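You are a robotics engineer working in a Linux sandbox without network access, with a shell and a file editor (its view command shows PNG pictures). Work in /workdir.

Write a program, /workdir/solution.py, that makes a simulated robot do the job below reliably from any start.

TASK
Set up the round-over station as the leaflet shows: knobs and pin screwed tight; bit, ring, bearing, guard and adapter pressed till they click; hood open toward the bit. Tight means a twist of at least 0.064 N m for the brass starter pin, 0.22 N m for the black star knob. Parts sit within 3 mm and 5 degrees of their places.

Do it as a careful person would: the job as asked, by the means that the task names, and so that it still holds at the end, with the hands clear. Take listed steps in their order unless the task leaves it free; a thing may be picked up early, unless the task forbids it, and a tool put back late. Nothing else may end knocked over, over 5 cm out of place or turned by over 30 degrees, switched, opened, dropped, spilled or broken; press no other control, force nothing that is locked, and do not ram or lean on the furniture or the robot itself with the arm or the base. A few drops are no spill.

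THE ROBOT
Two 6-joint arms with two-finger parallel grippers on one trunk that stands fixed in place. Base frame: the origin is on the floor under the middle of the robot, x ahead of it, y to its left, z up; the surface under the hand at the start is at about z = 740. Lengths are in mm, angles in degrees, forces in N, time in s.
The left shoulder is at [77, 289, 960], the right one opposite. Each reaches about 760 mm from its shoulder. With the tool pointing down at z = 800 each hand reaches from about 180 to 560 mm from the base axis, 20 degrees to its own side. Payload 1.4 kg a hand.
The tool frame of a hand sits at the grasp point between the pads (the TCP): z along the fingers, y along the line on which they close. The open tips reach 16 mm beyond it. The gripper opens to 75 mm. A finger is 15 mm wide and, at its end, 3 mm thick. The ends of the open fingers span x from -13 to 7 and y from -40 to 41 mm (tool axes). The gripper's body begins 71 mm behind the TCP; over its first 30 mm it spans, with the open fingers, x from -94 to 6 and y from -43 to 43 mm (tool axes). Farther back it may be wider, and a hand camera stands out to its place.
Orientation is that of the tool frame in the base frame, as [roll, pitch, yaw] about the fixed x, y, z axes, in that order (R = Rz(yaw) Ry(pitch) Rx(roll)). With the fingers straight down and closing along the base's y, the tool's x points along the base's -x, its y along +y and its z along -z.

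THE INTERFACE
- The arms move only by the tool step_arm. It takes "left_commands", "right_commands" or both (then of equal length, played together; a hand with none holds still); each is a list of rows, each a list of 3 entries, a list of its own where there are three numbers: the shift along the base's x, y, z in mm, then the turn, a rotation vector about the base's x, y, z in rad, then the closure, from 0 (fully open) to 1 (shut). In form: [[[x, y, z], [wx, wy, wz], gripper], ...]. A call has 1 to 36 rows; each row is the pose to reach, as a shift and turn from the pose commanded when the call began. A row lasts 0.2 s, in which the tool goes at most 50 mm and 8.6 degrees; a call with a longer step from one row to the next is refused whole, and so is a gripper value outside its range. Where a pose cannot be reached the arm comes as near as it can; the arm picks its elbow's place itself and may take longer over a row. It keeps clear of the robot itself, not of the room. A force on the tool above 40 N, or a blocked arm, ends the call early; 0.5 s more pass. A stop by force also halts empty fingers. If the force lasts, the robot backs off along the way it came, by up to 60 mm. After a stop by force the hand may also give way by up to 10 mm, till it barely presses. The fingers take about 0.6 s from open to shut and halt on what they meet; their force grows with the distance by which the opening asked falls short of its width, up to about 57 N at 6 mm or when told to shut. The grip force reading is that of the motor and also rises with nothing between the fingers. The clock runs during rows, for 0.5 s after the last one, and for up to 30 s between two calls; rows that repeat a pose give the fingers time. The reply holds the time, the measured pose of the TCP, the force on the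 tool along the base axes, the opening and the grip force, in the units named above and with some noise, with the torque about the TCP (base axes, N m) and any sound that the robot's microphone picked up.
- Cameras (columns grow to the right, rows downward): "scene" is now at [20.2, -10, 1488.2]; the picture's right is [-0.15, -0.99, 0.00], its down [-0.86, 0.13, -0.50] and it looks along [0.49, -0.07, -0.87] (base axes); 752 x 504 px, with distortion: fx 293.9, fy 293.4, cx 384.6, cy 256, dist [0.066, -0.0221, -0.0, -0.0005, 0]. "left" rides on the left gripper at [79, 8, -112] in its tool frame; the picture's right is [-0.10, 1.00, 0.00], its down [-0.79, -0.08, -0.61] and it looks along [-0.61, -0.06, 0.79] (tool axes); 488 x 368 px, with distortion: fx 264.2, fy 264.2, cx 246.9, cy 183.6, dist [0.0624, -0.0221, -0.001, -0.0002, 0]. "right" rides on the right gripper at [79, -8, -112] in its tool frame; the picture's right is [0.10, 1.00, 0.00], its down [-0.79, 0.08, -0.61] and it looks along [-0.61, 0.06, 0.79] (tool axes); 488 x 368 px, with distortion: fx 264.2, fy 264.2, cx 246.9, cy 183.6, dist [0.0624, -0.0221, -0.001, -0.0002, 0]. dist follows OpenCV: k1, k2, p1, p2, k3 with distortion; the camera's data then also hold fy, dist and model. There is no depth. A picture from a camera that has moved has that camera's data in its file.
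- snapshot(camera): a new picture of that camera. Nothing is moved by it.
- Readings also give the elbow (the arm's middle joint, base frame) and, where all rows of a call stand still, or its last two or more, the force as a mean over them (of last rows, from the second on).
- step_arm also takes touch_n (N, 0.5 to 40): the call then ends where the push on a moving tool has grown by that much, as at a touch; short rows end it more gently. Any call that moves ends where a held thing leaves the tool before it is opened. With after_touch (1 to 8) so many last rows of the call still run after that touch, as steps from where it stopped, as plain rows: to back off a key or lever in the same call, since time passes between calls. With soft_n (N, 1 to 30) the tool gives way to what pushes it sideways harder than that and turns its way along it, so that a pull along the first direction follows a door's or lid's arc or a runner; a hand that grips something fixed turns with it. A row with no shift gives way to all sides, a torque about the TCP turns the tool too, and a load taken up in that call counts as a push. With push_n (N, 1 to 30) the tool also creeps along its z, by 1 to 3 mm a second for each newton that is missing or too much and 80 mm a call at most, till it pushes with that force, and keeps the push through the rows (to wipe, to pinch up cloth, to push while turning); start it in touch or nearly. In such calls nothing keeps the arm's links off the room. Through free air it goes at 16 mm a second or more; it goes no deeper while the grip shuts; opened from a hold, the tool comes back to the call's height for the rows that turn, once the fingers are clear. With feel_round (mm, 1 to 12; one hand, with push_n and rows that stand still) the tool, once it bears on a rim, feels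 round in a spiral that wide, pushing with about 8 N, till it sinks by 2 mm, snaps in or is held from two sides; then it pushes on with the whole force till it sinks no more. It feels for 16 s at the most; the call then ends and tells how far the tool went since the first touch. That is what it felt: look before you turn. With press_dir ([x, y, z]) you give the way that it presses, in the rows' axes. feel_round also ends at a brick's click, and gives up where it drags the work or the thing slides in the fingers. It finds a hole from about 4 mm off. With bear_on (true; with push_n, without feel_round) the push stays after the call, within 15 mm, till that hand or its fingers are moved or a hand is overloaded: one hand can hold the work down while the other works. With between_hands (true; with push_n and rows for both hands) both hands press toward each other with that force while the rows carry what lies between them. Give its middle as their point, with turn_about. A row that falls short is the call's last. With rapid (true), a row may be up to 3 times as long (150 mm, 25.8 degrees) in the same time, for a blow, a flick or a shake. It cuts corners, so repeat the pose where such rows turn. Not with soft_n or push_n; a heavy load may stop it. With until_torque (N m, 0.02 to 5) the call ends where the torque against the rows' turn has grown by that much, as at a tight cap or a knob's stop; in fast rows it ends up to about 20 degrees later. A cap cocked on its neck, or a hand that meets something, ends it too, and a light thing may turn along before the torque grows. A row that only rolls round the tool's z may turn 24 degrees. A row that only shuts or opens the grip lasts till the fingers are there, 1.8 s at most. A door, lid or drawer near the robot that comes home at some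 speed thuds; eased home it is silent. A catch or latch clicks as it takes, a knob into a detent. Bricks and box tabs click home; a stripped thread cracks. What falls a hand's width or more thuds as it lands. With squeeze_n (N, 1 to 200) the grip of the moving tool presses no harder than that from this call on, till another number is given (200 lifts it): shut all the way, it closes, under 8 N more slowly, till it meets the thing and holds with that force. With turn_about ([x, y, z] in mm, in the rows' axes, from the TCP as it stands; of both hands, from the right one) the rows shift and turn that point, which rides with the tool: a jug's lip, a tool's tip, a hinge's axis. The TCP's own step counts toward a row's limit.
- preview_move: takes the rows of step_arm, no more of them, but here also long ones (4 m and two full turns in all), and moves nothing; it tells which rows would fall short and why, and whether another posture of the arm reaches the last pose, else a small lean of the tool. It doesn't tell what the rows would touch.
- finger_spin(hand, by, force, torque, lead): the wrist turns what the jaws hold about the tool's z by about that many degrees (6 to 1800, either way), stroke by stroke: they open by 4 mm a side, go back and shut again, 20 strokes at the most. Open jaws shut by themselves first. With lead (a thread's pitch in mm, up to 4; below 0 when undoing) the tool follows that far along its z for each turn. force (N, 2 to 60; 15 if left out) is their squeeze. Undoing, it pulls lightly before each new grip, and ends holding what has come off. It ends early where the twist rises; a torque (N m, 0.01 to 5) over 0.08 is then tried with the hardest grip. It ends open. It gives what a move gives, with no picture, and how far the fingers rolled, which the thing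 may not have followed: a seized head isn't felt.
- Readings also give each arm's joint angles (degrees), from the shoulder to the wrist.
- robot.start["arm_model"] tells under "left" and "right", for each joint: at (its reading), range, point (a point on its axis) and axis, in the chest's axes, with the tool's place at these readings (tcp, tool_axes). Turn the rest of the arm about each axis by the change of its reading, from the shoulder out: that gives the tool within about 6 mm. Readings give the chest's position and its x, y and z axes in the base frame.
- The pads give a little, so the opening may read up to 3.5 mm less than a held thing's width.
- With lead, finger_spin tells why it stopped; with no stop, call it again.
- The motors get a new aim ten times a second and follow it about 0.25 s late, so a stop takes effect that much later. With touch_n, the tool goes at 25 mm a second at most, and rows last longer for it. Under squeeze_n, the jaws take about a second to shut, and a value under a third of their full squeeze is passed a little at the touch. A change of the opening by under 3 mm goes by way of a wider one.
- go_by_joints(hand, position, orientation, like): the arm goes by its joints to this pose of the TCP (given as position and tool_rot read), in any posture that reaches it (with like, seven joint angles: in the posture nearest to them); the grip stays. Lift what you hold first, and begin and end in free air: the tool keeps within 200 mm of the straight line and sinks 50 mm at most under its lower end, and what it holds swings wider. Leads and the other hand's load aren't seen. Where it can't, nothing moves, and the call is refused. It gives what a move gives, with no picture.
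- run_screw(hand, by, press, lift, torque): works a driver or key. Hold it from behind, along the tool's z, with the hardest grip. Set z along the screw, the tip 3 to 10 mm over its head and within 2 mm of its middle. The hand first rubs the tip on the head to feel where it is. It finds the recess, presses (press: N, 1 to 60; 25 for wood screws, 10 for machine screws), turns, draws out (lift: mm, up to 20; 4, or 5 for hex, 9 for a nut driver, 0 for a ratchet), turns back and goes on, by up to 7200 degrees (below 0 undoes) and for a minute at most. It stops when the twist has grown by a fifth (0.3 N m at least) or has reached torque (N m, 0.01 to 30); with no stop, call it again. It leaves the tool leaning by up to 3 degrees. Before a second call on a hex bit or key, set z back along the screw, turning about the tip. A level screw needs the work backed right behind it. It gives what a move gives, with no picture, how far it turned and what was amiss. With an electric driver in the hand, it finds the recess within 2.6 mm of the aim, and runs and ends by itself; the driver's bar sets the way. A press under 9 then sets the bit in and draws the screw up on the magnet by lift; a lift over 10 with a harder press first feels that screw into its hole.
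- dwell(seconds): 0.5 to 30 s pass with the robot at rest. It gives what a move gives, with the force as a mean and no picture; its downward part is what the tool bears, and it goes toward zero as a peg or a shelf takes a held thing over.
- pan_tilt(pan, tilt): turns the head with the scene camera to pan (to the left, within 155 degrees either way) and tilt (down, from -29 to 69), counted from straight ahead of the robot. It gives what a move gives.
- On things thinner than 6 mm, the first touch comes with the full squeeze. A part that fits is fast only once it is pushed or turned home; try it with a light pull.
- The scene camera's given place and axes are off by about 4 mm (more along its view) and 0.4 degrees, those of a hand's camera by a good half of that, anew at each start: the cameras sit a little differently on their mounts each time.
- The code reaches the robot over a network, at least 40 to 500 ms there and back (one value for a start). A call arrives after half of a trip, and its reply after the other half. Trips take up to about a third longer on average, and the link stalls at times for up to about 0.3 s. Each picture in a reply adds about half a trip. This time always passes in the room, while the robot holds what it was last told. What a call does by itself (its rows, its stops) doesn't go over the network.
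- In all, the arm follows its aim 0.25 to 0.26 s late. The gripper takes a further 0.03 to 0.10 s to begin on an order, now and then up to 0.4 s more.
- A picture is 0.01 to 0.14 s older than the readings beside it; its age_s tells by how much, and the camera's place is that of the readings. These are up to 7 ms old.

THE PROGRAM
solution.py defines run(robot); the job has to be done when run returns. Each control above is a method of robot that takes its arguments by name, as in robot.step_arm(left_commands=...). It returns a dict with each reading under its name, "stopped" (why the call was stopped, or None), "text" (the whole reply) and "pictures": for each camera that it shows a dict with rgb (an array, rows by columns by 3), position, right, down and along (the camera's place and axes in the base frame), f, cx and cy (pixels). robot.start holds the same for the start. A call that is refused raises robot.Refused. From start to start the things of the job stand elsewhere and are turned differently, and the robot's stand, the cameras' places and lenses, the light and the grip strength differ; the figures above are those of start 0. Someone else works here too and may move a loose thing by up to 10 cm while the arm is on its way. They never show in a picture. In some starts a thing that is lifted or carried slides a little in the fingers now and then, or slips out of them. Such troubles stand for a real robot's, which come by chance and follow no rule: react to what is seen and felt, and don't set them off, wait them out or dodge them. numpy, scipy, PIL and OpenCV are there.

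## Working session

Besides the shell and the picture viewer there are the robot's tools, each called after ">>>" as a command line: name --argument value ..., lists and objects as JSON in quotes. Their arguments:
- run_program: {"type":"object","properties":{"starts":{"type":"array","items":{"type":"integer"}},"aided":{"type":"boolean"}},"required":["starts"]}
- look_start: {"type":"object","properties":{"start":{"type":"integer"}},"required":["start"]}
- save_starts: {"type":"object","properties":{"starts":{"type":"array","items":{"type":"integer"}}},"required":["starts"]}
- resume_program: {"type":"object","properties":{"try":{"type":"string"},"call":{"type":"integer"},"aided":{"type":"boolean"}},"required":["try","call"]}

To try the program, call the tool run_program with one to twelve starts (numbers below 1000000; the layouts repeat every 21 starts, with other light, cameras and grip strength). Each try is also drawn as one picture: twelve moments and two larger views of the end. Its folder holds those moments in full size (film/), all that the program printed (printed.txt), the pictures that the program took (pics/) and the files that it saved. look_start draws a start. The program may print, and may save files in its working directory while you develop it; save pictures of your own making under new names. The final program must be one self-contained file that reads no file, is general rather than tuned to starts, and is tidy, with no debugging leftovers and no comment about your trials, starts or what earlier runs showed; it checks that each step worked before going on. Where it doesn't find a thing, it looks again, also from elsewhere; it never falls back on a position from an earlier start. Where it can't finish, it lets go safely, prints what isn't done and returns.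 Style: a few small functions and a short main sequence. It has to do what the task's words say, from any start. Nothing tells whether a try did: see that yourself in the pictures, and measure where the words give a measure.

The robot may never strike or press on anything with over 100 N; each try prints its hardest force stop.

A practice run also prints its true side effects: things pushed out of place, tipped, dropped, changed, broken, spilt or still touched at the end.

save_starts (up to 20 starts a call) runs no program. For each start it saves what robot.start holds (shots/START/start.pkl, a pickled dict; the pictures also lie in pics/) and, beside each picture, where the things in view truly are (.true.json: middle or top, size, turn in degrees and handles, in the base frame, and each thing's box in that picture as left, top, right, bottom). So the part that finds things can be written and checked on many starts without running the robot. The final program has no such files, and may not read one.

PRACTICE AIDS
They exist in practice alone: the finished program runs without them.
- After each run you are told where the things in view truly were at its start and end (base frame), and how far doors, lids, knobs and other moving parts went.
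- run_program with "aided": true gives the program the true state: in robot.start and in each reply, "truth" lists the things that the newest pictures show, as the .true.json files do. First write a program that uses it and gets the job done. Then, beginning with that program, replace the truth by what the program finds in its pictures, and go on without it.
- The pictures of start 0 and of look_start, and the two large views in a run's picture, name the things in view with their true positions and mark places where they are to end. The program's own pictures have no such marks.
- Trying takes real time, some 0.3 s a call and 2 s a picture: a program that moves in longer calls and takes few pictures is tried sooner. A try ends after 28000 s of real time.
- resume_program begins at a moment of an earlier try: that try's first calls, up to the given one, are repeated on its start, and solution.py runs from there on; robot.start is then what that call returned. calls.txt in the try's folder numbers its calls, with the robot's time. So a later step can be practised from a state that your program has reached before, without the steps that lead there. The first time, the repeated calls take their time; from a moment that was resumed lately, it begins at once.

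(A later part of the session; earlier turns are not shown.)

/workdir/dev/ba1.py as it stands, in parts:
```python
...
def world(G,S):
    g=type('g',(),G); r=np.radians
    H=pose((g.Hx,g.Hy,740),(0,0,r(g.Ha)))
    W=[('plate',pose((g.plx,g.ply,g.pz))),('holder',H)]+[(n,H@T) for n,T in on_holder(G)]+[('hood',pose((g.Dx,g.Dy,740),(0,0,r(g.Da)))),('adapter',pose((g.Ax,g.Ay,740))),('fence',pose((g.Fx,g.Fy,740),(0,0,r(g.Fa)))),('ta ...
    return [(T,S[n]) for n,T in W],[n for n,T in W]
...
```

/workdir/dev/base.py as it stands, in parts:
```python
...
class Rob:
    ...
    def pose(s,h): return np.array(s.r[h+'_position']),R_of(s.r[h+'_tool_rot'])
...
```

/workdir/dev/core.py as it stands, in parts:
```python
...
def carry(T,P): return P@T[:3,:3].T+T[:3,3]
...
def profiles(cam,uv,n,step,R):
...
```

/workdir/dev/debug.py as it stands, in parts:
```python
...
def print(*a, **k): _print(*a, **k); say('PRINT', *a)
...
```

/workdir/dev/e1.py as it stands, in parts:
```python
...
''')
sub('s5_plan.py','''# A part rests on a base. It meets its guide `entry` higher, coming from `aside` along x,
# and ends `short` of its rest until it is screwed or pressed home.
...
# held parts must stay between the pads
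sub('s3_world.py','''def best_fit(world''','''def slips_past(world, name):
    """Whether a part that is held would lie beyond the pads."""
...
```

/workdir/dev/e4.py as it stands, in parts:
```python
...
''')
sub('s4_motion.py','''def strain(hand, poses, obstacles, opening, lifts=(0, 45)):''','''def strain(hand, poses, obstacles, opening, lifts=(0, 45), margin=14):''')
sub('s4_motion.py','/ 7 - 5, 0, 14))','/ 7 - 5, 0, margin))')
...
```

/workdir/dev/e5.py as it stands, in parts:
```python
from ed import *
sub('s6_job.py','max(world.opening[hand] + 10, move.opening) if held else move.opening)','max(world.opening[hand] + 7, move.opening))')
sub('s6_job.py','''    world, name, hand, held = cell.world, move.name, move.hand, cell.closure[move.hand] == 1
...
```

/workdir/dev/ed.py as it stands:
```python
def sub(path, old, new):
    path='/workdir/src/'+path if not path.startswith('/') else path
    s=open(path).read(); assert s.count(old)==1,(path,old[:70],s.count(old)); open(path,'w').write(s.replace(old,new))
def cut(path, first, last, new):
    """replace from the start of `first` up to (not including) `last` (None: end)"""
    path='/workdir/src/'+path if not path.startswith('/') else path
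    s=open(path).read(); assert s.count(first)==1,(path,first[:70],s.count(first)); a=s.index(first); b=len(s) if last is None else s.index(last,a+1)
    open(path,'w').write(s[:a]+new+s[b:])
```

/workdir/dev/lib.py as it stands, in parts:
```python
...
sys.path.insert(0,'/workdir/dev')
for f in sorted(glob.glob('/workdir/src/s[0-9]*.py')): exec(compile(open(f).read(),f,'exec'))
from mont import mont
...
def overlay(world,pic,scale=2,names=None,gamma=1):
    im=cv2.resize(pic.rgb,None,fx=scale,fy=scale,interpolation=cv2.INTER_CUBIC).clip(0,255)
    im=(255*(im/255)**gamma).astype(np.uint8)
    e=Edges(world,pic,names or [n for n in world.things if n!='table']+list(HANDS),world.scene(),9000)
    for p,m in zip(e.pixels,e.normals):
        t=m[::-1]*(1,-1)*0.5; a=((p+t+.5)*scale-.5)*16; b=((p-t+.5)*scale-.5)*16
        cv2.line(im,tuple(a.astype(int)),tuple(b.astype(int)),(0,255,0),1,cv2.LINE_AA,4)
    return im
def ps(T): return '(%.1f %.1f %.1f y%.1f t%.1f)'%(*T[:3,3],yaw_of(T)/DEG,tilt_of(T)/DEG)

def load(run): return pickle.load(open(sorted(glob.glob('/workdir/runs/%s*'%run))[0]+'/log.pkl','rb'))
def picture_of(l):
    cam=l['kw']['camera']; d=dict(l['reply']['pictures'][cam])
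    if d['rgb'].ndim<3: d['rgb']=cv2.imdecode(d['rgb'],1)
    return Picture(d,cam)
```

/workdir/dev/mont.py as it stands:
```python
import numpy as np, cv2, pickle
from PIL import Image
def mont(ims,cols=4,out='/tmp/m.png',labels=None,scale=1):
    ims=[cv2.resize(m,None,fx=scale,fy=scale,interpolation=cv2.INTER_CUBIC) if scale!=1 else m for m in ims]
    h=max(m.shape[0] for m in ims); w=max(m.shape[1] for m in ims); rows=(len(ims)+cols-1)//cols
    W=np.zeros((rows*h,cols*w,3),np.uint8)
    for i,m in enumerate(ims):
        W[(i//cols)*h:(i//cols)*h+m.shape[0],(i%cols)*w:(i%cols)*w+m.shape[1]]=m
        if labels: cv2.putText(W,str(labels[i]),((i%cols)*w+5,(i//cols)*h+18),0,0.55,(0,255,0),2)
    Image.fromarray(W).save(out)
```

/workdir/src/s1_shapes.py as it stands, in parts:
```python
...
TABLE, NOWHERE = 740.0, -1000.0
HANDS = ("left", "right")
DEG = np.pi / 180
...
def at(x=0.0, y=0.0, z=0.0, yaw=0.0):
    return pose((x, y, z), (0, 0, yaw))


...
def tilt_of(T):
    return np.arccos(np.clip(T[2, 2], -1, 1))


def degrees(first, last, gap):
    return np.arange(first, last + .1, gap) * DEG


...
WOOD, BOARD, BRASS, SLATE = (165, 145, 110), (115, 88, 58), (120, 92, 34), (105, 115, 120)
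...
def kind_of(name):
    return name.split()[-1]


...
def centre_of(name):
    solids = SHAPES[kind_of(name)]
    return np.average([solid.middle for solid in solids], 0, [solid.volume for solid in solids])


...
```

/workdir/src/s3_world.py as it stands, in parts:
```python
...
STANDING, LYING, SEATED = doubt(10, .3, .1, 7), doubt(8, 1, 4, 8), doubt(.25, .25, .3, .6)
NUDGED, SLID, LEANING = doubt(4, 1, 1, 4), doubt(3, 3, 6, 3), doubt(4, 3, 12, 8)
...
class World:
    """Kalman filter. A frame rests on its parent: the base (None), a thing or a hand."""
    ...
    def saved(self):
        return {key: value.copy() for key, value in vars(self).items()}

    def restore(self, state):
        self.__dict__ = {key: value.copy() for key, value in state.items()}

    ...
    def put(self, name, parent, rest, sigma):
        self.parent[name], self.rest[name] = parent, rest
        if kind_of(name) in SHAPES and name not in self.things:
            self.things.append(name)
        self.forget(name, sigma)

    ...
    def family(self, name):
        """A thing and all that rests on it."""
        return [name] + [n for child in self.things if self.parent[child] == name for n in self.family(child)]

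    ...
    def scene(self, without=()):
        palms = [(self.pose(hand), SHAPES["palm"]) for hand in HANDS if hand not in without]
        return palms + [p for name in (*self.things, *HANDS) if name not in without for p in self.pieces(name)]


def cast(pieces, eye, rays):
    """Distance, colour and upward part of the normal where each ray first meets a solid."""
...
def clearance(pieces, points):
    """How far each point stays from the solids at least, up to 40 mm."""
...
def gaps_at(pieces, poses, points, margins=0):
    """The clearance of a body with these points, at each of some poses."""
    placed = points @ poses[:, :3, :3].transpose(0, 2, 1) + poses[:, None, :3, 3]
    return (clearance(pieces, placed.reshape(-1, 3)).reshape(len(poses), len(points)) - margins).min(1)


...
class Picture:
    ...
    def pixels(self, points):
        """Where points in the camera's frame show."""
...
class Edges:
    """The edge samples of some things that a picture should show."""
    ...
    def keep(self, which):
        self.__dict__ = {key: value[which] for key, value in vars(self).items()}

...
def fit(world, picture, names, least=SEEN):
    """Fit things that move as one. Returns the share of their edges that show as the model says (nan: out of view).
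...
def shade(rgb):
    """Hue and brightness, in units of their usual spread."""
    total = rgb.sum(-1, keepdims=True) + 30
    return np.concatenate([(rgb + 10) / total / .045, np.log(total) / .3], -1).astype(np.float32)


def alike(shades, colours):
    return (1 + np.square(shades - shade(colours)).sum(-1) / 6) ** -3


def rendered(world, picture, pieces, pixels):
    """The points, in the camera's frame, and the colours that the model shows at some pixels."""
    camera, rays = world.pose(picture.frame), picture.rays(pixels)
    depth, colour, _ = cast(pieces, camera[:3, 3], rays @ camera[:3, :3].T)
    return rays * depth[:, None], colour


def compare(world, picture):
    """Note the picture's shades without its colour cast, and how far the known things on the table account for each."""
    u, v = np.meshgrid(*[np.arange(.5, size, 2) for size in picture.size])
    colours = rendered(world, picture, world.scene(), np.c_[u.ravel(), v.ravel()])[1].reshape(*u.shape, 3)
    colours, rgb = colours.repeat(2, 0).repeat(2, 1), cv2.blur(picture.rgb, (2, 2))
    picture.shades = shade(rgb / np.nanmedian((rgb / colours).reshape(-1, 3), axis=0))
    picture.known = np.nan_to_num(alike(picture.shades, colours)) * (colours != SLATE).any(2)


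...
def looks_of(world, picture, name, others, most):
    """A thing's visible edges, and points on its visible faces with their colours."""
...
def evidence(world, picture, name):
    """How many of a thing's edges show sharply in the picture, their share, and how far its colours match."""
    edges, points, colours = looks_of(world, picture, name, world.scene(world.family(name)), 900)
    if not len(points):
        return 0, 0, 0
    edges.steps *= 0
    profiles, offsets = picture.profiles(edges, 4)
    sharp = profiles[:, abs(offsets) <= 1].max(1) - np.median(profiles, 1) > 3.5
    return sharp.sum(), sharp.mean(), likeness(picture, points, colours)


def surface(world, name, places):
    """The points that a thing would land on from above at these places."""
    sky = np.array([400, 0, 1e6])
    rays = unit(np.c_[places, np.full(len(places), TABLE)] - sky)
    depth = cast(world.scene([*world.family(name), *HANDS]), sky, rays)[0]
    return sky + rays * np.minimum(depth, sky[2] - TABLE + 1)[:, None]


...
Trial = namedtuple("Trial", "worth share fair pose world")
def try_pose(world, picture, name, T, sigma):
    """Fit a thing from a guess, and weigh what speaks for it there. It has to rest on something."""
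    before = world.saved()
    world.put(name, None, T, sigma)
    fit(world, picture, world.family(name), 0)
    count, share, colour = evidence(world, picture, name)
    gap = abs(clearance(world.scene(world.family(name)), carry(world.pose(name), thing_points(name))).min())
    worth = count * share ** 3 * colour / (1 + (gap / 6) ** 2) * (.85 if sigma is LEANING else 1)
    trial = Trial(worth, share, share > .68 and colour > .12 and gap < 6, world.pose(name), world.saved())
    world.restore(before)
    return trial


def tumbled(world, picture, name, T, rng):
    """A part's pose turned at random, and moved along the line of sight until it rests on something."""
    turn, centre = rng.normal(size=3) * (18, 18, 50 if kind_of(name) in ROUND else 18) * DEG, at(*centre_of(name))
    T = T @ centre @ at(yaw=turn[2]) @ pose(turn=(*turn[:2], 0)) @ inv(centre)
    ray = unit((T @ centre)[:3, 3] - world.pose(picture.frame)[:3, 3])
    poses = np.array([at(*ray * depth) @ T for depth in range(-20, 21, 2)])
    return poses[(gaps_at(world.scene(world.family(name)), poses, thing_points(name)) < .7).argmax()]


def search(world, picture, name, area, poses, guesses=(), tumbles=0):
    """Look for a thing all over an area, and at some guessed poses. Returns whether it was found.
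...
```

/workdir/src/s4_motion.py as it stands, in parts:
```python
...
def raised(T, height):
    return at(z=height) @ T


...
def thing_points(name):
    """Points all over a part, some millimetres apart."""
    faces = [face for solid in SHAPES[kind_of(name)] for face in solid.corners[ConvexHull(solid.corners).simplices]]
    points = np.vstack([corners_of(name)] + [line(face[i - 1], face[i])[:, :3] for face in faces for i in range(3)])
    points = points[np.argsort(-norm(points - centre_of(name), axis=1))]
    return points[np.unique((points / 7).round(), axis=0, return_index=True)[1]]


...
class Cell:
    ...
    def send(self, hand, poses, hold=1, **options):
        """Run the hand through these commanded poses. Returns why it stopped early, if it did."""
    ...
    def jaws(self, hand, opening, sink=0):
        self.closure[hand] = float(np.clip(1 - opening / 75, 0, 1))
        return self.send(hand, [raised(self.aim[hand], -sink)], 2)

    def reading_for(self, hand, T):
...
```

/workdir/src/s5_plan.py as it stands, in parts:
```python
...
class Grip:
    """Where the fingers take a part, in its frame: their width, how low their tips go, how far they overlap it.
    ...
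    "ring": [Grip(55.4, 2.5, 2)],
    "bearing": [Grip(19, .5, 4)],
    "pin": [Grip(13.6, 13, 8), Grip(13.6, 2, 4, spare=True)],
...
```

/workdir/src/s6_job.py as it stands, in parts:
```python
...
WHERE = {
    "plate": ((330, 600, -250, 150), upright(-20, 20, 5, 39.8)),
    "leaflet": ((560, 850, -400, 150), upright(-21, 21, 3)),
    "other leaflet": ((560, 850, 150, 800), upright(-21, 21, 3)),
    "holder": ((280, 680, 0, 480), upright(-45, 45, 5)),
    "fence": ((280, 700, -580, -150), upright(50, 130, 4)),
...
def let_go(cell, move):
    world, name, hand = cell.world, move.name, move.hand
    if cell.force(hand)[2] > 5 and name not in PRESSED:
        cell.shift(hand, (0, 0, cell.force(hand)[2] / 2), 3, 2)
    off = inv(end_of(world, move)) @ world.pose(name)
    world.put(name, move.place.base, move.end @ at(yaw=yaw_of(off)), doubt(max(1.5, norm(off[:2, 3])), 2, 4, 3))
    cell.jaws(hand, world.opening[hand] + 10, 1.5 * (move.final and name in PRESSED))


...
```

```bash
cd /workdir/dev; cat > a.py <<'E'
from ed import *
sub('s4_motion.py','''        self.closure[hand] = float(np.clip(1 - opening / 75, 0, 1))
        return self.send(hand, [raised(self.aim[hand], -sink)], 2)
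''','''        """Open or shut the fingers. If they meet something as they open, they don't stay braced against it."""
        self.closure[hand] = float(np.clip(1 - opening / 75, 0, 1))
        self.send(hand, [raised(self.aim[hand], -sink)], 2)
        if self.world.opening[hand] < min(opening, 75) - 1:
            self.closure[hand] = min(1, 1 - (self.world.opening[hand] - .5) / 75)
''')
sub('s5_plan.py','Grip(19, .5, 4)','Grip(19, 1.3, 4)')
sub('s6_job.py','world.opening[hand] + 10, 1.5 *','world.opening[hand] + (6 if name == "bit" else 10), 1.5 *')
E
python3 a.py; cat > bench.py <<'E'
from lib import *
import lib
C=[c for k in (0,1) for c in pickle.load(open('/tmp/cache%d.pkl'%k,'rb'))]
def setup(c):
    w=World(); vars(w).update({k:v.copy() for k,v in c['world'].items()}); w.P=w.P.astype(float); pic=picture_of(c['l']); w.spin[c['name']]=0
    return w,pic
def truths(c):
    return [t for t in c['l']['reply'].get('truth') or [] if kind_of(c['name'])==t['name'].split()[-1]]
def is_true(c,T):
    p=carry(T,centre_of(c['name'])); return any(norm(p[:2]-t['centre'][:2])<22 for t in truths(c))
if __name__=='__main__':
    import collections
    print(collections.Counter((c['run'][:3]+c['run'][-3:],c['name']) for c in C))
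E
python3 bench.py; cp /tmp/cache?.pkl /workdir/dev/
```

```text
Counter({('023123', 'pin'): 22, ('026129', 'right knob'): 16, ('026139', 'right featherboard'): 16, ('027202', 'pin'): 16, ('026130', 'bearing'): 15, ('027203', 'ring'): 14, ('026135', 'left featherboard'): 13, ('026134', 'pin'): 10, ('026132', 'left knob'): 8, ('026131', 'right featherboard'): 7, ('027210', 'bearing'): 7, ('026136', 'left featherboard'): 7, ('023115', 'pin'): 6, ('026140', 'left featherboard'): 6, ('026140', 'guard'): 5, ('023119', 'right featherboard'): 4, ('025128', 'bit'): 4, ('026129', 'right featherboard'): 3, ('026142', 'right knob'): 3, ('026136', 'bit'): 3, ('023113', 'pin'): 2, ('023119', 'pin'): 2, ('026133', 'bearing'): 2, ('026133', 'left knob'): 2, ('026135', 'bearing'): 2, ('026135', 'left knob'): 2, ('023123', 'bit'): 2, ('025138', 'bearing'): 2, ('025138', 'left featherboard'): 2, ('025138', 'guard'): 2, ('026132', 'bit'): 2, ('026136', 'guard'): 2, ('027208', 'right knob'): 2})
```

```bash
cd /workdir/dev; cat > feat.py <<'E'
from bench import *
k=int(sys.argv[1]); out=[]
def shade2(rgb,sat):
    s=shade(rgb); s[...,3]*=1/(1+2.5*sat); return s
def alike2(shades,colours):
    sat=1-colours.min(-1)/colours.max(-1); d=shades-shade(colours); d[...,3]/=1+1.5*np.maximum(sat-.3,0)/.5
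    return (1+np.square(d).sum(-1)/6)**-3
for c in C[k::2]:
    w,pic=setup(c); name=c['name']
    u,v=np.meshgrid(*[np.arange(.5,s,2) for s in pic.size])
    col=rendered(w,pic,w.scene(),np.c_[u.ravel(),v.ravel()])[1].reshape(*u.shape,3).repeat(2,0).repeat(2,1)
    compare(w,pic); K={}
    for a,f in (('a',alike),('b',alike2)):
        kn=lambda col:np.nan_to_num(f(pic.shades,col))*(col!=SLATE).any(2)
        K[a,0]=kn(col); K[a,1]=np.max([K[a,0]]+[kn(np.roll(col,s,ax)) for s in(-4,4) for ax in(0,1)],0)
    ke=Edges(w,pic,[n for n in w.things if n not in('table','stand',name)]+list(HANDS),w.scene(),9000)
    kept=[]; rows=[]
    for worth,T,lean in sorted(c['trials'],key=lambda t:-t[0]):
        if len(kept)>=24 or worth<.3: break
        p=carry(T,centre_of(name))
        if any(norm(p-q)<3 and norm(T[:3,2]-U[:3,2])<.1 for q,U in kept): continue
        kept.append((p,T)); w.put(name,None,T,STANDING)
        edges,points,colours=looks_of(w,pic,name,w.scene(w.family(name)),900)
        if not len(points): continue
        edges.steps*=0; pr,off=pic.profiles(edges,4); sharp=pr[:,abs(off)<=1].max(1)-np.median(pr,1)>3.5
        uu,vv=np.moveaxis(np.clip(pic.pixels(points)+.5,0,pic.size-1).astype(np.int32),-1,0)
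        r=dict(T=T,lean=lean,count=sharp.sum(),share=sharp.mean(),true=is_true(c,T))
        for (a,d),kn in K.items(): r['col'+a+str(d)]=max(0,(np.nan_to_num((alike if a=='a' else alike2)(pic.shades[vv,uu],colours),nan=.4)-.8*kn[vv,uu]).mean())
        P=carry(T,thing_points(name)); g=clearance(w.scene([name,'leaflet','other leaflet',*HANDS]),P); r['gap']=g.min(); r['gap0']=clearance(w.scene([name]),P).min()
        touch=P[g<max(g.min(),0)+4][:,:2]-p[:2]; ways=np.c_[np.cos(degrees(0,330,30)),np.sin(degrees(0,330,30))]
        r['over']=max(0,(touch@ways.T).min(0).max())
        rows.append(r)
    out.append(dict(run=c['run'],n=c['n'],name=name,rows=rows,seen=[t['centre'] for t in truths(c)]))
pickle.dump(out,open('/workdir/dev/feat%d.pkl'%k,'wb'))
E
time (python3 feat.py 0 & python3 feat.py 1; wait)
cat > ev.py <<'E'
import pickle,numpy as np,collections,sys
F=[c for k in (0,1) for c in pickle.load(open('feat%d.pkl'%k,'rb'))]
def run(label,worth,fair,show=False):
    R=collections.defaultdict(lambda:([],[]))
    for c in F:
        rows=[r for r in c['rows'] if fair(r)]
        if rows:
            b=max(rows,key=worth); R[c['name'].split()[-1]][0 if b['true'] else 1].append((worth(b),c['run'][-3:],c['n'],b))
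    print(label,' '.join('%s %d/%d'%(k,len(t),len(f)) for k,(t,f) in sorted(R.items())))
    if show:
        for k,(t,f) in sorted(R.items()): print('  ',k,'T',' '.join('%d'%x[0] for x in sorted(t,key=lambda x:x[0])[:12]),'F',' '.join('%d@%s:%d'%x[:3] for x in sorted(f,key=lambda x:-x[0])[:8]))
if __name__=='__main__':
  for col in ('cola0','cola1','colb0','colb1'):
    for g,ov in (('gap0',99),('gap',99),('gap',4)):
        run('%s %s %d'%(col,g,ov),lambda r:r['count']*r['share']**3*r[col]/(1+(r[g]/6)**2)*(.85 if r['lean'] else 1),lambda r:r['share']>.68 and r[col]>.12 and abs(r[g])<6 and r['over']<ov,show=(col,g,ov) in(('cola0','gap0',99),('colb1','gap',4)))
E
python3 ev.py
```

```text
cola0 gap0 99 bearing 13/11 bit 10/0 featherboard 37/5 guard 6/0 knob 19/2 pin 29/23 ring 14/0
   bearing T 7 13 14 14 20 26 31 36 46 49 60 61 F 20@130:80 18@130:309 15@210:95 12@130:288 10@130:280 9@130:278 8@130:505 8@130:95
   bit T 9 13 20 20 21 25 25 27 29 33 F 
   featherboard T 3 4 4 5 9 12 17 17 18 21 22 23 F 16@129:682 16@136:679 7@136:685 2@139:823 2@139:700
   guard T 19 26 46 50 84 91 F 
   knob T 8 11 25 29 33 35 36 37 37 42 42 44 F 12@129:444 12@129:414
   pin T 3 3 6 8 9 11 12 13 13 14 15 16 F 13@123:360 10@123:352 9@123:338 9@202:204 7@202:229 7@123:332 7@123:362 7@123:354
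   ring T 14 15 16 16 17 17 41 49 50 51 56 57 F 
cola0 gap 99 bearing 13/11 bit 10/0 featherboard 37/5 guard 6/0 knob 19/1 pin 29/21 ring 14/0
cola0 gap 4 bearing 13/11 bit 10/0 featherboard 37/4 guard 5/0 knob 19/0 pin 29/21 ring 14/0
cola1 gap0 99 bearing 13/10 bit 10/0 featherboard 37/5 guard 6/0 knob 19/2 pin 29/22 ring 14/0
cola1 gap 99 bearing 13/10 bit 10/0 featherboard 37/5 guard 6/0 knob 19/1 pin 29/20 ring 14/0
cola1 gap 4 bearing 13/10 bit 10/0 featherboard 37/4 guard 5/0 knob 19/0 pin 29/20 ring 14/0
colb0 gap0 99 bearing 13/11 bit 10/0 featherboard 36/7 guard 6/0 knob 19/2 pin 29/22 ring 14/0
colb0 gap 99 bearing 13/11 bit 10/0 featherboard 36/7 guard 6/0 knob 19/1 pin 29/20 ring 14/0
colb0 gap 4 bearing 13/11 bit 10/0 featherboard 37/4 guard 5/0 knob 19/0 pin 29/19 ring 14/0
colb1 gap0 99 bearing 13/7 bit 10/0 featherboard 36/7 guard 6/0 knob 19/2 pin 29/22 ring 14/0
colb1 gap 99 bearing 13/7 bit 10/0 featherboard 36/7 guard 6/0 knob 19/1 pin 29/20 ring 14/0
colb1 gap 4 bearing 13/7 bit 10/0 featherboard 37/4 guard 5/0 knob 19/0 pin 29/19 ring 14/0
   bearing T 7 10 11 13 19 20 31 36 46 49 60 61 F 15@130:80 12@210:95 10@130:280 7@130:288 7@130:305 3@130:309 2@130:284
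   bit T 10 13 14 21 22 26 26 27 28 35 F 
   featherboard T 3 6 7 11 12 15 19 20 24 24 25 26 F 19@136:679 9@136:685 6@139:686 3@139:700
   guard T 23 48 50 87 94 F 
   knob T 5 8 25 29 32 34 35 37 37 40 41 42 F 
   pin T 3 4 9 10 12 12 16 16 17 17 19 21 F 14@123:360 10@123:338 8@123:352 7@202:229 6@123:354 6@123:362 5@123:380 5@123:374
   ring T 15 17 17 17 18 19 42 50 50 52 55 57 F 
real	0m59.259s
user	1m54.969s
sys	0m0.961s
```

```bash
cd /workdir/dev; cat > a.py <<'E'
from bench import *
from ev import F
col='colb1'; worth=lambda r:r['count']*r['share']**3*r[col]/(1+(r['gap']/6)**2)*(.85 if r['lean'] else 1); fair=lambda r:r['share']>.68 and r[col]>.12 and abs(r['gap'])<6 and r['over']<4
ims=[];labs=[]
for f in F:
    rows=[r for r in f['rows'] if fair(r)]
    if not rows: continue
    b=max(rows,key=worth)
    if b['true']: continue
    c=[c for c in C if (c['run'],c['n'])==(f['run'],f['n'])][0]; w,pic=setup(c); name=c['name']; w.put(name,None,b['T'],STANDING); sc=2
    p=pic.pixels(carry(inv(w.pose(pic.frame))@w.pose(name),centre_of(name)))
    ims.append(cv2.getRectSubPix(overlay(w,pic,sc,[name],.75),(230,230),tuple(map(float,(p+.5)*sc)))[::-1,::-1].copy()); labs.append('%s %s:%d %d/%d/%d'%(kind_of(name)[:3],f['run'][-3:],f['n'],worth(b),100*b['share'],100*b[col]))
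mont(ims,8,labels=labs)
E
python3 a.py
```

```text
(no output)
```

View /tmp/m.png

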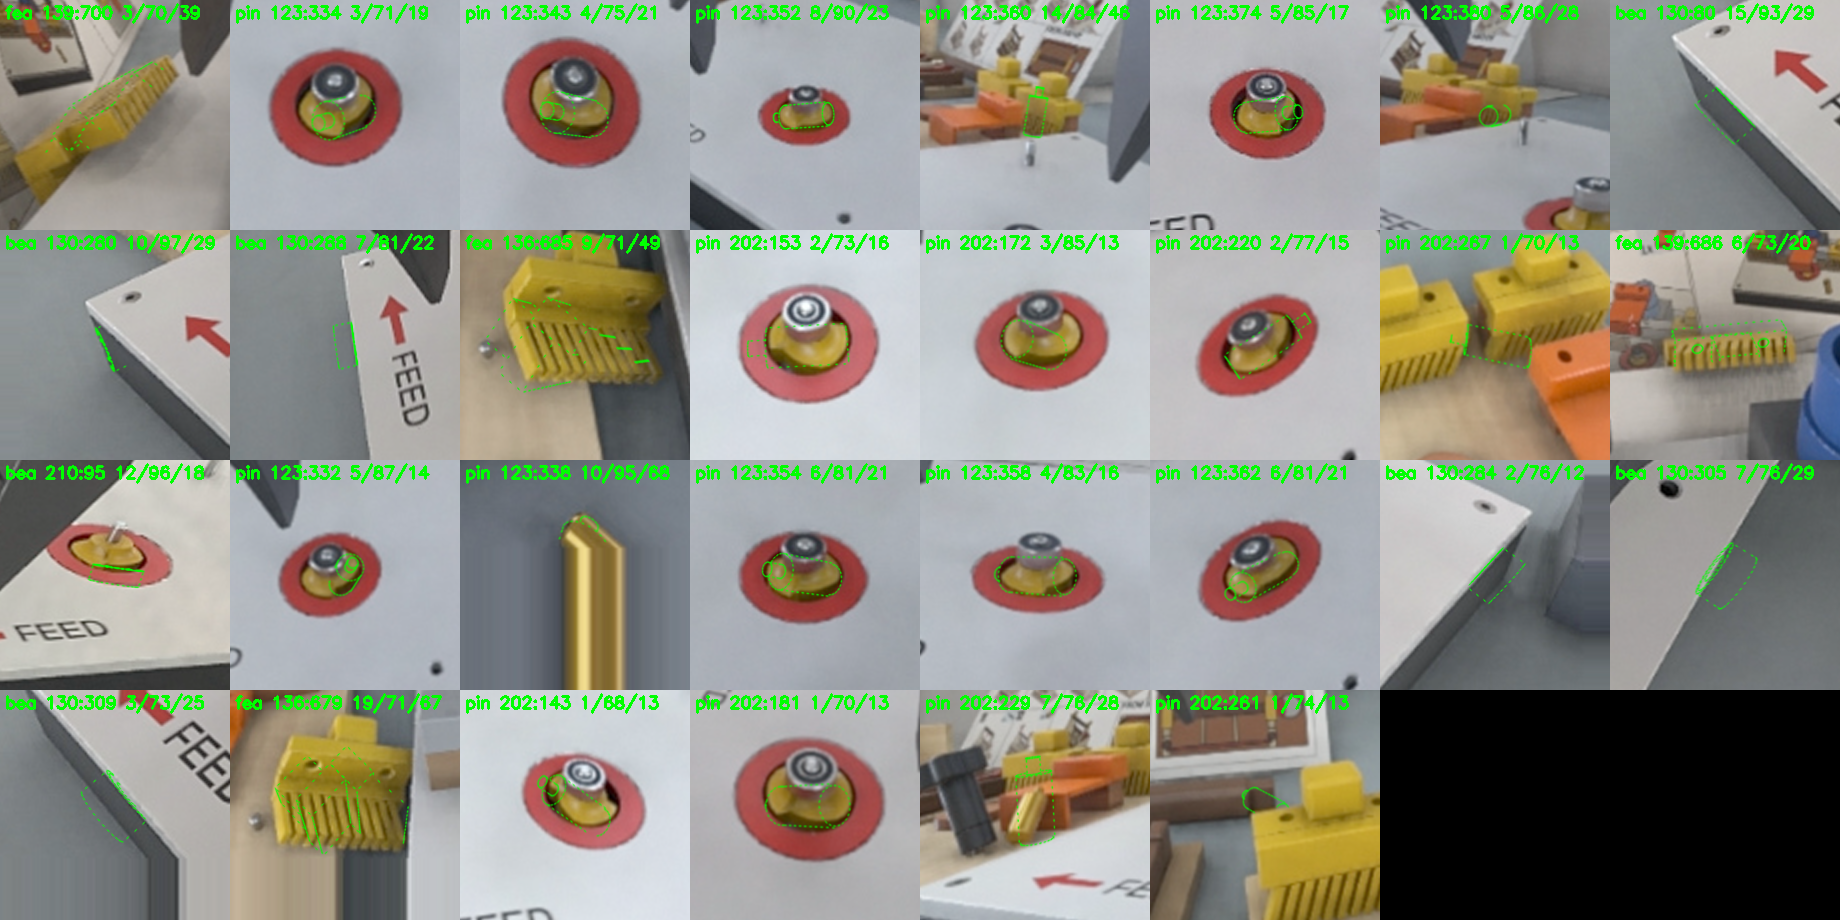

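```bash
cd /workdir/dev; python3 - <<'E'
from ed import *
sub('/workdir/dev/feat.py',"        for (a,d),kn in K.items()","        i=np.unique((edges.pixels/3).round(),axis=0,return_index=True)[1]; r['count2'],r['share2']=sharp[i].sum(),sharp[i].mean()\n        for (a,d),kn in K.items()")
E
python3 feat.py 0 & python3 feat.py 1; wait
cat > a.py <<'E'
from ev import *
for col in ('cola0','colb1'):
  worth=lambda r:r['count2']*r['share2']**3*r[col]/(1+(r['gap']/6)**2)*(.85 if r['lean'] else 1); fair=lambda r:r['share2']>.68 and r[col]>.12 and abs(r['gap'])<6
  R=collections.defaultdict(list)
  for c in F:
    rows=[r for r in c['rows'] if fair(r)]
    if rows: b=max(rows,key=worth); R[c['name'].split()[-1],b['true']].append((int(100*b[col]),int(100*b['share2']),int(worth(b))))
  print(col)
  for k in sorted(R): print(' ',k,len(R[k]),' '.join('%d/%d/%d'%x for x in sorted(R[k],reverse=not k[1])[:12]))
E
python3 a.py
```

```text
cola0
  ('bearing', False) 7 30/91/1 29/85/3 23/81/1 21/81/0 19/80/1 13/93/2 13/77/1
  ('bearing', True) 13 14/90/4 16/85/3 17/94/5 17/95/5 21/88/6 24/92/6 33/96/15 33/98/19 35/100/15 43/88/9 49/100/24 59/91/17
  ('bit', True) 10 41/91/10 50/82/13 50/88/15 50/88/20 51/81/12 52/86/19 53/80/13 53/81/13 56/84/20 59/78/8
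  ('featherboard', False) 5 56/70/8 48/77/11 46/68/6 33/68/1 12/73/1
  ('featherboard', True) 36 19/72/2 19/81/3 21/79/8 27/79/4 28/98/47 30/72/3 31/97/56 39/95/62 45/92/32 45/94/62 46/78/17 47/77/15
  ('guard', False) 1 43/70/12
  ('guard', True) 6 35/95/36 59/78/25 60/88/36 62/77/26 65/92/55 70/92/76
  ('knob', False) 1 48/72/5
  ('knob', True) 19 48/94/28 52/89/20 54/89/17 54/96/40 60/71/7 60/89/31 63/97/34 64/92/34 64/94/38 67/95/38 67/100/37 68/100/36
  ('pin', False) 21 62/100/8 32/75/3 31/100/4 26/90/4 25/81/4 25/78/2 25/76/3 24/89/5 23/86/2 22/84/4 21/88/4 21/85/3
  ('pin', True) 29 27/78/4 30/76/4 32/79/3 34/94/7 35/73/1 35/88/9 39/92/9 39/92/11 41/87/10 42/79/8 42/80/8 45/90/11
  ('ring', True) 14 15/98/12 15/98/13 16/98/13 17/98/14 18/97/14 18/98/15 44/98/35 46/89/37 47/92/42 48/91/45 48/96/40 51/93/46
colb1
  ('bearing', False) 3 29/91/1 27/85/3 20/87/2
  ('bearing', True) 13 13/83/2 16/85/3 16/94/4 16/95/5 21/88/6 32/100/4 33/96/15 33/98/19 35/100/15 43/88/9 49/100/24 59/91/17
  ('bit', True) 10 42/97/11 52/86/19 52/88/16 52/88/21 53/82/14 55/81/14 56/80/13 56/81/14 61/84/21 64/78/9
  ('featherboard', False) 6 67/70/9 53/77/12 50/70/8 39/68/2 12/73/2 12/69/1
  ('featherboard', True) 36 22/72/2 26/79/10 27/81/4 32/98/54 36/97/64 39/79/6 40/72/5 44/95/70 51/94/70 53/86/21 54/77/18 55/71/15
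  ('guard', False) 1 48/70/13
  ('guard', True) 6 37/95/39 65/88/38 67/92/56 68/77/28 69/78/29 72/92/78
  ('knob', False) 1 46/72/5
  ('knob', True) 19 47/94/27 51/89/19 52/89/16 54/96/40 59/71/7 60/89/31 60/94/35 60/97/33 61/92/33 63/95/35 65/100/35 65/100/36
  ('pin', False) 19 68/100/9 46/72/2 35/75/3 26/100/3 23/90/4 23/78/2 21/81/3 21/76/2 20/89/4 20/84/4 17/89/4 17/87/3
  ('pin', True) 29 40/73/1 41/78/7 42/76/6 43/92/9 44/88/11 45/79/4 51/94/12 53/87/10 56/80/11 56/87/13 56/92/15 58/79/12
  ('ring', True) 14 16/98/13 18/98/14 18/98/15 18/98/15 18/98/15 19/96/16 45/89/36 45/98/36 46/89/37 48/96/41 49/91/46 51/96/46
```

```bash
cd /workdir/dev; cat > a.py <<'E'
from ed import *
f='s3_world.py'
sub(f,'''def alike(shades, colours):
    return (1 + np.square(shades - shade(colours)).sum(-1) / 6) ** -3
''','''def alike(shades, colours):
    """The stronger a colour, the less its brightness counts."""
    off = shades - shade(colours)
    off[..., 3] /= np.maximum(1, 3.1 - 3 * colours.min(-1) / colours.max(-1))
    return (1 + np.square(off).sum(-1) / 6) ** -3
''')
sub(f,'''    picture.known = np.nan_to_num(alike(picture.shades, colours)) * (colours != SLATE).any(2)
''','''    nearby = [np.roll(colours, shift, (0, 1)) for shift in ((0, 0), (-4, 0), (4, 0), (0, -4), (0, 4))]
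    picture.known = np.max([np.nan_to_num(alike(picture.shades, near)) * (near != SLATE).any(2) for near in nearby], 0)
''')
sub(f,'''    edges.steps *= 0
''','''    edges.keep(np.unique((edges.pixels / 3).round(), axis=0, return_index=True)[1])
    edges.steps *= 0
''')
sub(f,'''def surface(world, name, places):''','''def supports(world, name):
    """All that a thing may rest on."""
    return world.scene([*world.family(name), *HANDS, "leaflet", "other leaflet"])


def surface(world, name, places):''')
sub(f,'cast(world.scene([*world.family(name), *HANDS]), sky, rays)','cast(supports(world, name), sky, rays)')
sub(f,'abs(clearance(world.scene(world.family(name)), carry','abs(clearance(supports(world, name), carry')
sub(f,'gaps_at(world.scene(world.family(name)), poses','gaps_at(supports(world, name), poses')
sub(f,'''    trial = Trial(worth, share, share > .68 and colour > .12 and gap < 6, world.pose(name), world.saved())
''','''    least = .3 if name == "pin" else .12  # the bit passes for a faint pin
    trial = Trial(worth, share, share > .68 and colour > least and gap < 6, world.pose(name), world.saved())
''')
E
python3 a.py; cat survey.py; ls ../shots | wc -l
```

```text
def run(robot):
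    b=Rob(robot)
    b.go('right',[300,-420,1000],DOWN); b.go('left',[300,420,1000],DOWN)
    b.r=robot.pan_tilt(pan=0,tilt=60); b.snap('scene')
    T={'left':[('plate',[440,-35,775],840),('holderfront',[345,200,770],850),('holderback',[500,200,790],855)],
       'right':[('plate',[440,-35,775],840),('hood',[314,-195,770],835),('adapter',[473,-251,770],835),('fence1',[420,-355,770],840),('fence2',[500,-361,770],840),('fence3',[580,-370,770],840)]}
    for h in ('left','right'):
        for name,t,zmin in T[h]:
            k=0
            for pitch in (0,22,45):
                yaws=[-110,-75,-40,0,40,75,110]
                if name.startswith('fence') or name=='adapter': yaws=[-80,0,80]
                if k%2: yaws=yaws[::-1]
                k+=1
                for yaw in yaws:
                    R=tool(yaw,pitch); d=R@np.array([-np.sin(np.radians(24)),0,np.cos(np.radians(24))])
                    zt=zmin+(10 if pitch>40 else 0)
                    off=R@np.array([79,0,-112]); zc=zt+off[2]
                    if d[2]>-0.5: d=R@np.array([-np.sin(np.radians(10)),0,np.cos(np.radians(10))])
                    c=np.array(t)+d*(zc-t[2])/d[2]; p=c-off
                    if not ok(h,p,R) or p[0]<200: continue
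                    p0,R0=b.cmd[h]
                    if np.linalg.norm(lg(R@R0.T))>1.2: b.go(h,(p+p0)/2+[0,0,40],tool(0,10))
                    b.go(h,p,R,hold=1); b.snap(h,name)
                    print(name,yaw,pitch,p,b.pose(h)[0]-p,np.degrees(lg(b.pose(h)[1]@R.T)))
        b.go(h,b.cmd[h][0]+[0,0,60],tool(0,20))
        b.go(h,[300,420 if h=='left' else -420,1000],DOWN)
    b.save()
20
```

```bash
cd /workdir/dev; cat > sv.py <<'E'
# sv.py pattern k K: survey on logged head pictures against the logged result
from lib import *
for d in sorted(glob.glob('/workdir/runs/%s*/log.pkl'%sys.argv[1]))[int(sys.argv[2])::int(sys.argv[3])]:
    L=pickle.load(open(d,'rb')); l=[l for l in L if l['kw'].get('camera')=='scene'][0]
    w=World(); vars(w).update({k:v.copy() for k,v in l['before'].items()}); w.P=w.P.astype(float); o=World(); vars(o).update(l['world']); pic=picture_of(l); out=[]
    for name in WHERE:
        ok=search(w,pic,name,(*WHERE[name][0],TABLE+1),WHERE[name][1]); e=norm(w.pose(name)[:3,3]-o.pose(name)[:3,3])
        if not ok or e>3: out.append('%s %s %.0f'%(name,ok,e))
    print(d[-20:-8],out,flush=True)
E
(python3 sv.py "02[78]" 0 2 & python3 sv.py "02[78]" 1 2; wait) | tr '\n' ';'; python3 se.py pin 027_start202:143,160,189,192,196,229
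```

```text
027_start203 ['plate True 14', 'leaflet True 23', 'other leaflet True 18', 'holder True 15', 'fence True 13', 'adapter True 14', 'hood True 13'];027_start202 ['plate True 6', 'leaflet True 3', 'other leaflet True 9', 'holder True 3', 'fence True 6', 'adapter True 6', 'hood True 5'];028_start318 ['plate True 5', 'leaflet True 9', 'other leaflet True 11', 'holder True 3'];028_start317 ['plate True 11', 'leaflet True 5', 'other leaflet True 6', 'holder True 6', 'fence True 10', 'adapter True 8', 'hood True 7'];028_start319 ['plate True 8', 'other leaflet True 11', 'fence True 6', 'adapter True 4', 'hood True 5'];028_start320 ['plate True 9', 'leaflet True 13', 'other leaflet True 14', 'holder True 11', 'fence True 8', 'adapter True 10', 'hood True 6'];028_start322 ['plate True 3', 'leaflet True 8', 'other leaflet True 4', 'fence True 7', 'adapter True 10', 'hood True 9'];028_start321 ['plate True 9', 'leaflet True 6', 'other leaflet True 16', 'holder True 9', 'fence True 10', 'adapter True 12', 'hood True 11'];028_start325 ['plate True 9', 'leaflet True 5', 'other leaflet True 18', 'holder True 12', 'fence True 5', 'adapter True 5'];028_start324 ['plate True 4', 'leaflet False 0', 'other leaflet True 13', 'holder True 11', 'fence True 11', 'adapter True 13', 'hood True 8'];028_start328 ['plate True 8', 'leaflet True 6', 'other leaflet True 11', 'holder True 8', 'fence True 5', 'adapter True 5', 'hood True 5'];028_start327 ['plate True 5', 'leaflet True 11', 'other leaflet True 14', 'holder True 15', 'fence True 11', 'adapter True 12', 'hood True 13'];028_start329 ['plate True 16', 'leaflet True 22', 'other leaflet True 36', 'holder True 20', 'fence True 26', 'adapter True 25', 'hood True 24'];start202 143 False 2s -5/0.97/0.20/419,-16,799,t67L -3/0.91/0.19/421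,-16,792,t53L -2/0.84/0.20/415,-17,797,t43L <476 210 774 t126>
start202 160 False 2s -6/0.97/0.25/430,-14,791,t113L -3/0.82/0.22/428,-7,794,t114L -2/0.83/0.20/424,-4,797,t128L <476 210 774 t126>
start202 189 True 2s 5/0.77/0.42/418,214,814,t99L 4/0.75/0.39/421,214,810,t120L 3/0.79/0.40/427,214,804,t130L <476 210 774 t126>
start202 192 False 2s -2/0.64/0.27/467,211,822,t150L -1/0.62/0.30/464,218,801,t129L -0/0.65/0.41/460,216,783,t82L <476 210 774 t126>
start202 196 False 1s -0/0.36/0.01/502,198,760,t119L -0/0.29/0.01/512,189,746,t91 -0/0.12/0.01/502,198,760,t98L <476 210 774 t126>
start202 229 True 3s -2/0.74/0.27/405,114,796,t154L 2/0.70/0.34/407,119,796,t170L -2/0.72/0.29/413,125,795,t139L <476 210 774 t126>
```

```bash
cd /workdir/dev; sed -i "s#glob.glob('/workdir/src/s\[0-9\]\*.py')#glob.glob(os.environ.get('SRC','/workdir/src')+'/s[0-9]*.py')#" lib.py; (SRC=src_v8 python3 sv.py "028" 0 4 & SRC=src_v8 python3 sv.py "028" 2 4; wait); SRC=src_v8 python3 se.py pin 027_start202:143,160,189,192,196,229; head -8 ../runs/028_start329/trace.txt | cut -c1-150
```

```text
028_start317 ['plate True 10', 'leaflet True 14', 'other leaflet True 20', 'holder True 15', 'fence True 12', 'adapter True 15', 'hood True 9']
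028_start319 ['plate True 9', 'leaflet True 9', 'other leaflet True 20', 'holder True 18', 'fence True 14', 'adapter True 18', 'hood True 13']
028_start321 ['plate True 8', 'leaflet True 6', 'other leaflet True 12', 'fence True 4', 'adapter True 4', 'hood True 8']
028_start324 ['plate True 9', 'leaflet False 0', 'holder True 6', 'fence True 8', 'adapter True 11', 'hood True 6']
028_start327 ['plate True 17', 'leaflet True 21', 'other leaflet True 13', 'holder True 12', 'fence True 11', 'adapter True 8', 'hood True 8']
028_start329 ['plate True 16', 'leaflet True 22', 'other leaflet True 36', 'holder True 20', 'fence True 16', 'adapter True 17', 'hood True 17']
start202 143 True 3s -5/0.94/0.10/425,-24,797,t166L -3/0.83/0.12/425,-20,795,t124L 3/0.80/0.15/422,-19,796,t91L <476 210 774 t126>
start202 160 True 2s 13/0.95/0.29/428,-11,793,t63L 8/0.91/0.25/423,-8,795,t61L 7/0.90/0.24/429,-6,794,t47L <476 210 774 t126>
start202 189 True 2s 3/0.83/0.35/453,213,780,t100L 3/0.77/0.35/470,209,763,t91 1/0.69/0.30/467,214,763,t91 <476 210 774 t126>
start202 192 True 2s 1/0.82/0.45/451,220,783,t82L -1/0.64/0.26/467,219,785,t85L -0/0.66/0.39/448,217,804,t95L <476 210 774 t126>
start202 196 True 2s -2/0.83/0.10/548,308,776,t81L -2/0.86/0.10/549,313,775,t95L -2/0.78/0.09/541,310,783,t125L <476 210 774 t126>
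start202 229 True 2s 7/0.75/0.29/414,124,795,t179 6/0.77/0.25/409,117,797,t179 4/0.72/0.27/410,118,796,t144L <476 210 774 t126>
#3 search plate True (435.2 -32.8 779.8 y0.1 t0.0)  333/0.94/0.62/434,-32,y0,t0
#3 search leaflet True (679.0 -33.5 740.0 y2.8 t0.0)  90/0.98/0.54/679,-33,y2,t0 87/0.97/0.54/681,-45,y3,t0 70/0.88/0.53/691,-25,y2,t0
#3 search other leaflet True (732.8 545.6 740.0 y-0.4 t0.0)  106/0.98/0.64/732,545,y0,t0 105/0.96/0.66/720,521,y0,t0 104/0.96/0.65/723,509,y0,t0
#3 search holder True (535.2 261.9 740.0 y0.8 t0.0)  459/0.93/0.59/535,261,y0,t0 443/0.92/0.58/524,262,y0,t0 1/0.50/0.31/508,273,y-31,t0
#3 search fence True (497.6 -317.3 740.0 y88.3 t0.0) <491 -344 769 y88 t0> 230/0.94/0.37/493,-317,y88,t0 62/0.62/0.36/483,-324,y88,t0 26/0.55/0.36/497
#3 search adapter True (507.2 -232.1 740.0 y-0.1 t0.0) <502 -243 762 y10 t0> 56/0.87/0.47/507,-232,y0,t0
#3 search hood True (395.8 -211.5 740.0 y-119.2 t0.0) <392 -221 767 y-32 t0> 118/0.93/0.78/395,-210,y64,t0 117/0.93/0.77/395,-211,y-119,t0 114/0.93/0.
#3 == checkpoint bit
```

```bash
cd /workdir/dev; cat > a.py <<'E'
from lib import *
L=load('028_start329'); l=[l for l in L if l['kw'].get('camera')=='scene'][0]
w=World(); vars(w).update({k:v.copy() for k,v in l['before'].items()}); w.P=w.P.astype(float); o=World(); vars(o).update(l['world']); pic=picture_of(l)
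print(l['n'],ps(w.pose('scene camera')))
for name in WHERE:
    ok=search(w,pic,name,(*WHERE[name][0],TABLE+1),WHERE[name][1]); print(name,ps(w.pose(name)),ps(o.pose(name)),w.x[w.slots['scene camera']]*[1,1,1,57,57,57],np.sqrt(np.diag(w.P))[w.slots['scene camera']]*[1,1,1,57,57,57])
print([ps(w.pose(n)) for n in WHERE])
E
python3 a.py
```

```text
3 (21.2 0.0 1488.4 y-90.0 t150.1)
plate (435.3 -33.8 779.8 y0.6 t0.0) (446.9 -22.7 779.8 y0.3 t0.0) [-0.1  0.  -2.2  0.2 -0.1 -0. ] [2.9 2.9 4.5 0.3 0.3 0.4]
leaflet (674.9 -43.4 740.0 y3.4 t0.0) (686.9 -25.3 740.0 y2.8 t0.0) [ 0.8  0.7 -2.3  0.   0.1  0. ] [2.8 2.8 4.2 0.3 0.3 0.4]
other leaflet (711.1 517.5 740.0 y-0.4 t0.0) (735.8 544.3 740.0 y-0.5 t0.0) [ 1.5  1.7 -3.7 -0.1  0.1 -0.1] [2.8 2.8 4.  0.2 0.3 0.3]
holder (523.3 245.6 740.0 y0.8 t0.0) (534.8 261.6 740.0 y0.8 t0.0) [ 1.4  1.5 -6.   0.1 -0.  -0. ] [2.8 2.7 3.3 0.2 0.2 0.3]
fence (477.7 -334.2 740.0 y88.2 t0.0) (497.4 -317.6 740.0 y88.3 t0.0) [ 1.2  3.6 -8.8 -0.1  0.   0.4] [2.7 2.6 3.1 0.2 0.2 0.3]
adapter (488.6 -248.6 740.0 y-0.1 t0.0) (507.3 -232.3 740.0 y-0.1 t0.0) [ 1.3  3.7 -8.8 -0.1  0.   0.4] [2.7 2.6 3.  0.2 0.2 0.3]
hood (377.5 -227.1 740.0 y-119.1 t0.0) (395.8 -211.5 740.0 y-119.2 t0.0) [ 1.5  3.9 -8.9 -0.1  0.1  0.4] [2.7 2.6 2.9 0.2 0.2 0.3]
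['(427.2 -40.4 779.8 y0.1 t0.0)', '(668.1 -46.0 740.0 y3.0 t0.0)', '(712.6 515.6 740.0 y-0.8 t0.0)', '(519.0 243.4 740.0 y0.4 t0.0)', '(477.1 -335.0 740.0 y88.2 t0.0)', '(488.0 -249.1 740.0 y-0.1 t0.0)', '(377.5 -227.1 740.0 y-119.1 t0.0)']
```

```bash
cd /workdir/dev; sed 's/,50)$/,150)/' se.py > se2.py; python3 se2.py pin 027_start202:189,192,229; python3 - <<'E'
from lib import *
N={l['n']:l for l in load('027_start202')}; ims=[]
for n in (143,189,192,229):
    l=N[n]; w=World(); vars(w).update({k:v.copy() for k,v in l['before'].items()}); w.P=w.P.astype(float); pic=picture_of(l); name='pin'
    w.put(name,None,at(z=NOWHERE),STANDING)
    for f in ('plate','holder'): fit(w,pic,w.family(f))
    compare(w,pic); best=[]
    off=w.pose('left knob')[:2,3]-(439,298)
    for yaw in degrees(0,345,15):
        T=at(*(off+(476,210)),774,yaw)@pose(turn=(0,126*DEG,0))@at(0,0,-11)
        t=try_pose(w,pic,name,T,LEANING); best.append((t.worth,t.share,t.fair,carry(t.pose,centre_of(name)),tilt_of(t.pose)/DEG,t.world))
    b=max(best,key=lambda b:b[0]); print(n,b[:5]); w.restore(b[5])
    p=pic.pixels(carry(inv(w.pose(pic.frame))@w.pose(name),centre_of(name))); ims.append(cv2.getRectSubPix(overlay(w,pic,3,None,.75),(400,400),tuple(map(float,(p+.5)*3)))[::-1,::-1].copy())
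mont(ims,4)
E
```

```text
start202 189 True 6s 6/0.79/0.47/427,214,815,t176L 5/0.73/0.46/428,213,805,t171L 5/0.85/0.39/426,215,823,t154L <476 210 774 t126>
start202 192 False 6s -2/0.64/0.27/465,210,824,t145L -2/0.58/0.39/465,210,813,t142L -1/0.62/0.30/464,218,801,t129L <476 210 774 t126>
start202 229 True 6s 3/0.72/0.32/412,123,795,t150L 2/0.70/0.34/407,119,796,t170L -2/0.74/0.27/405,114,796,t151L <476 210 774 t126>
143 (np.float64(1.8483750623856028), np.float64(0.7307692307692307), np.True_, array([475. , 214.9, 776.3]), np.float64(117.44425289132062))
189 (np.float64(1.9011911013572167), np.float64(0.7894736842105263), np.True_, array([467.6, 208.8, 766. ]), np.float64(127.31101769839303))
192 (np.float64(1.8500197413700277), np.float64(0.6486486486486487), np.False_, array([467.4, 218. , 771.8]), np.float64(126.99328970843364))
229 (np.float64(2.4282928684243044), np.float64(0.8), np.False_, array([478.5, 210.4, 773.1]), np.float64(124.4659425566694))
```

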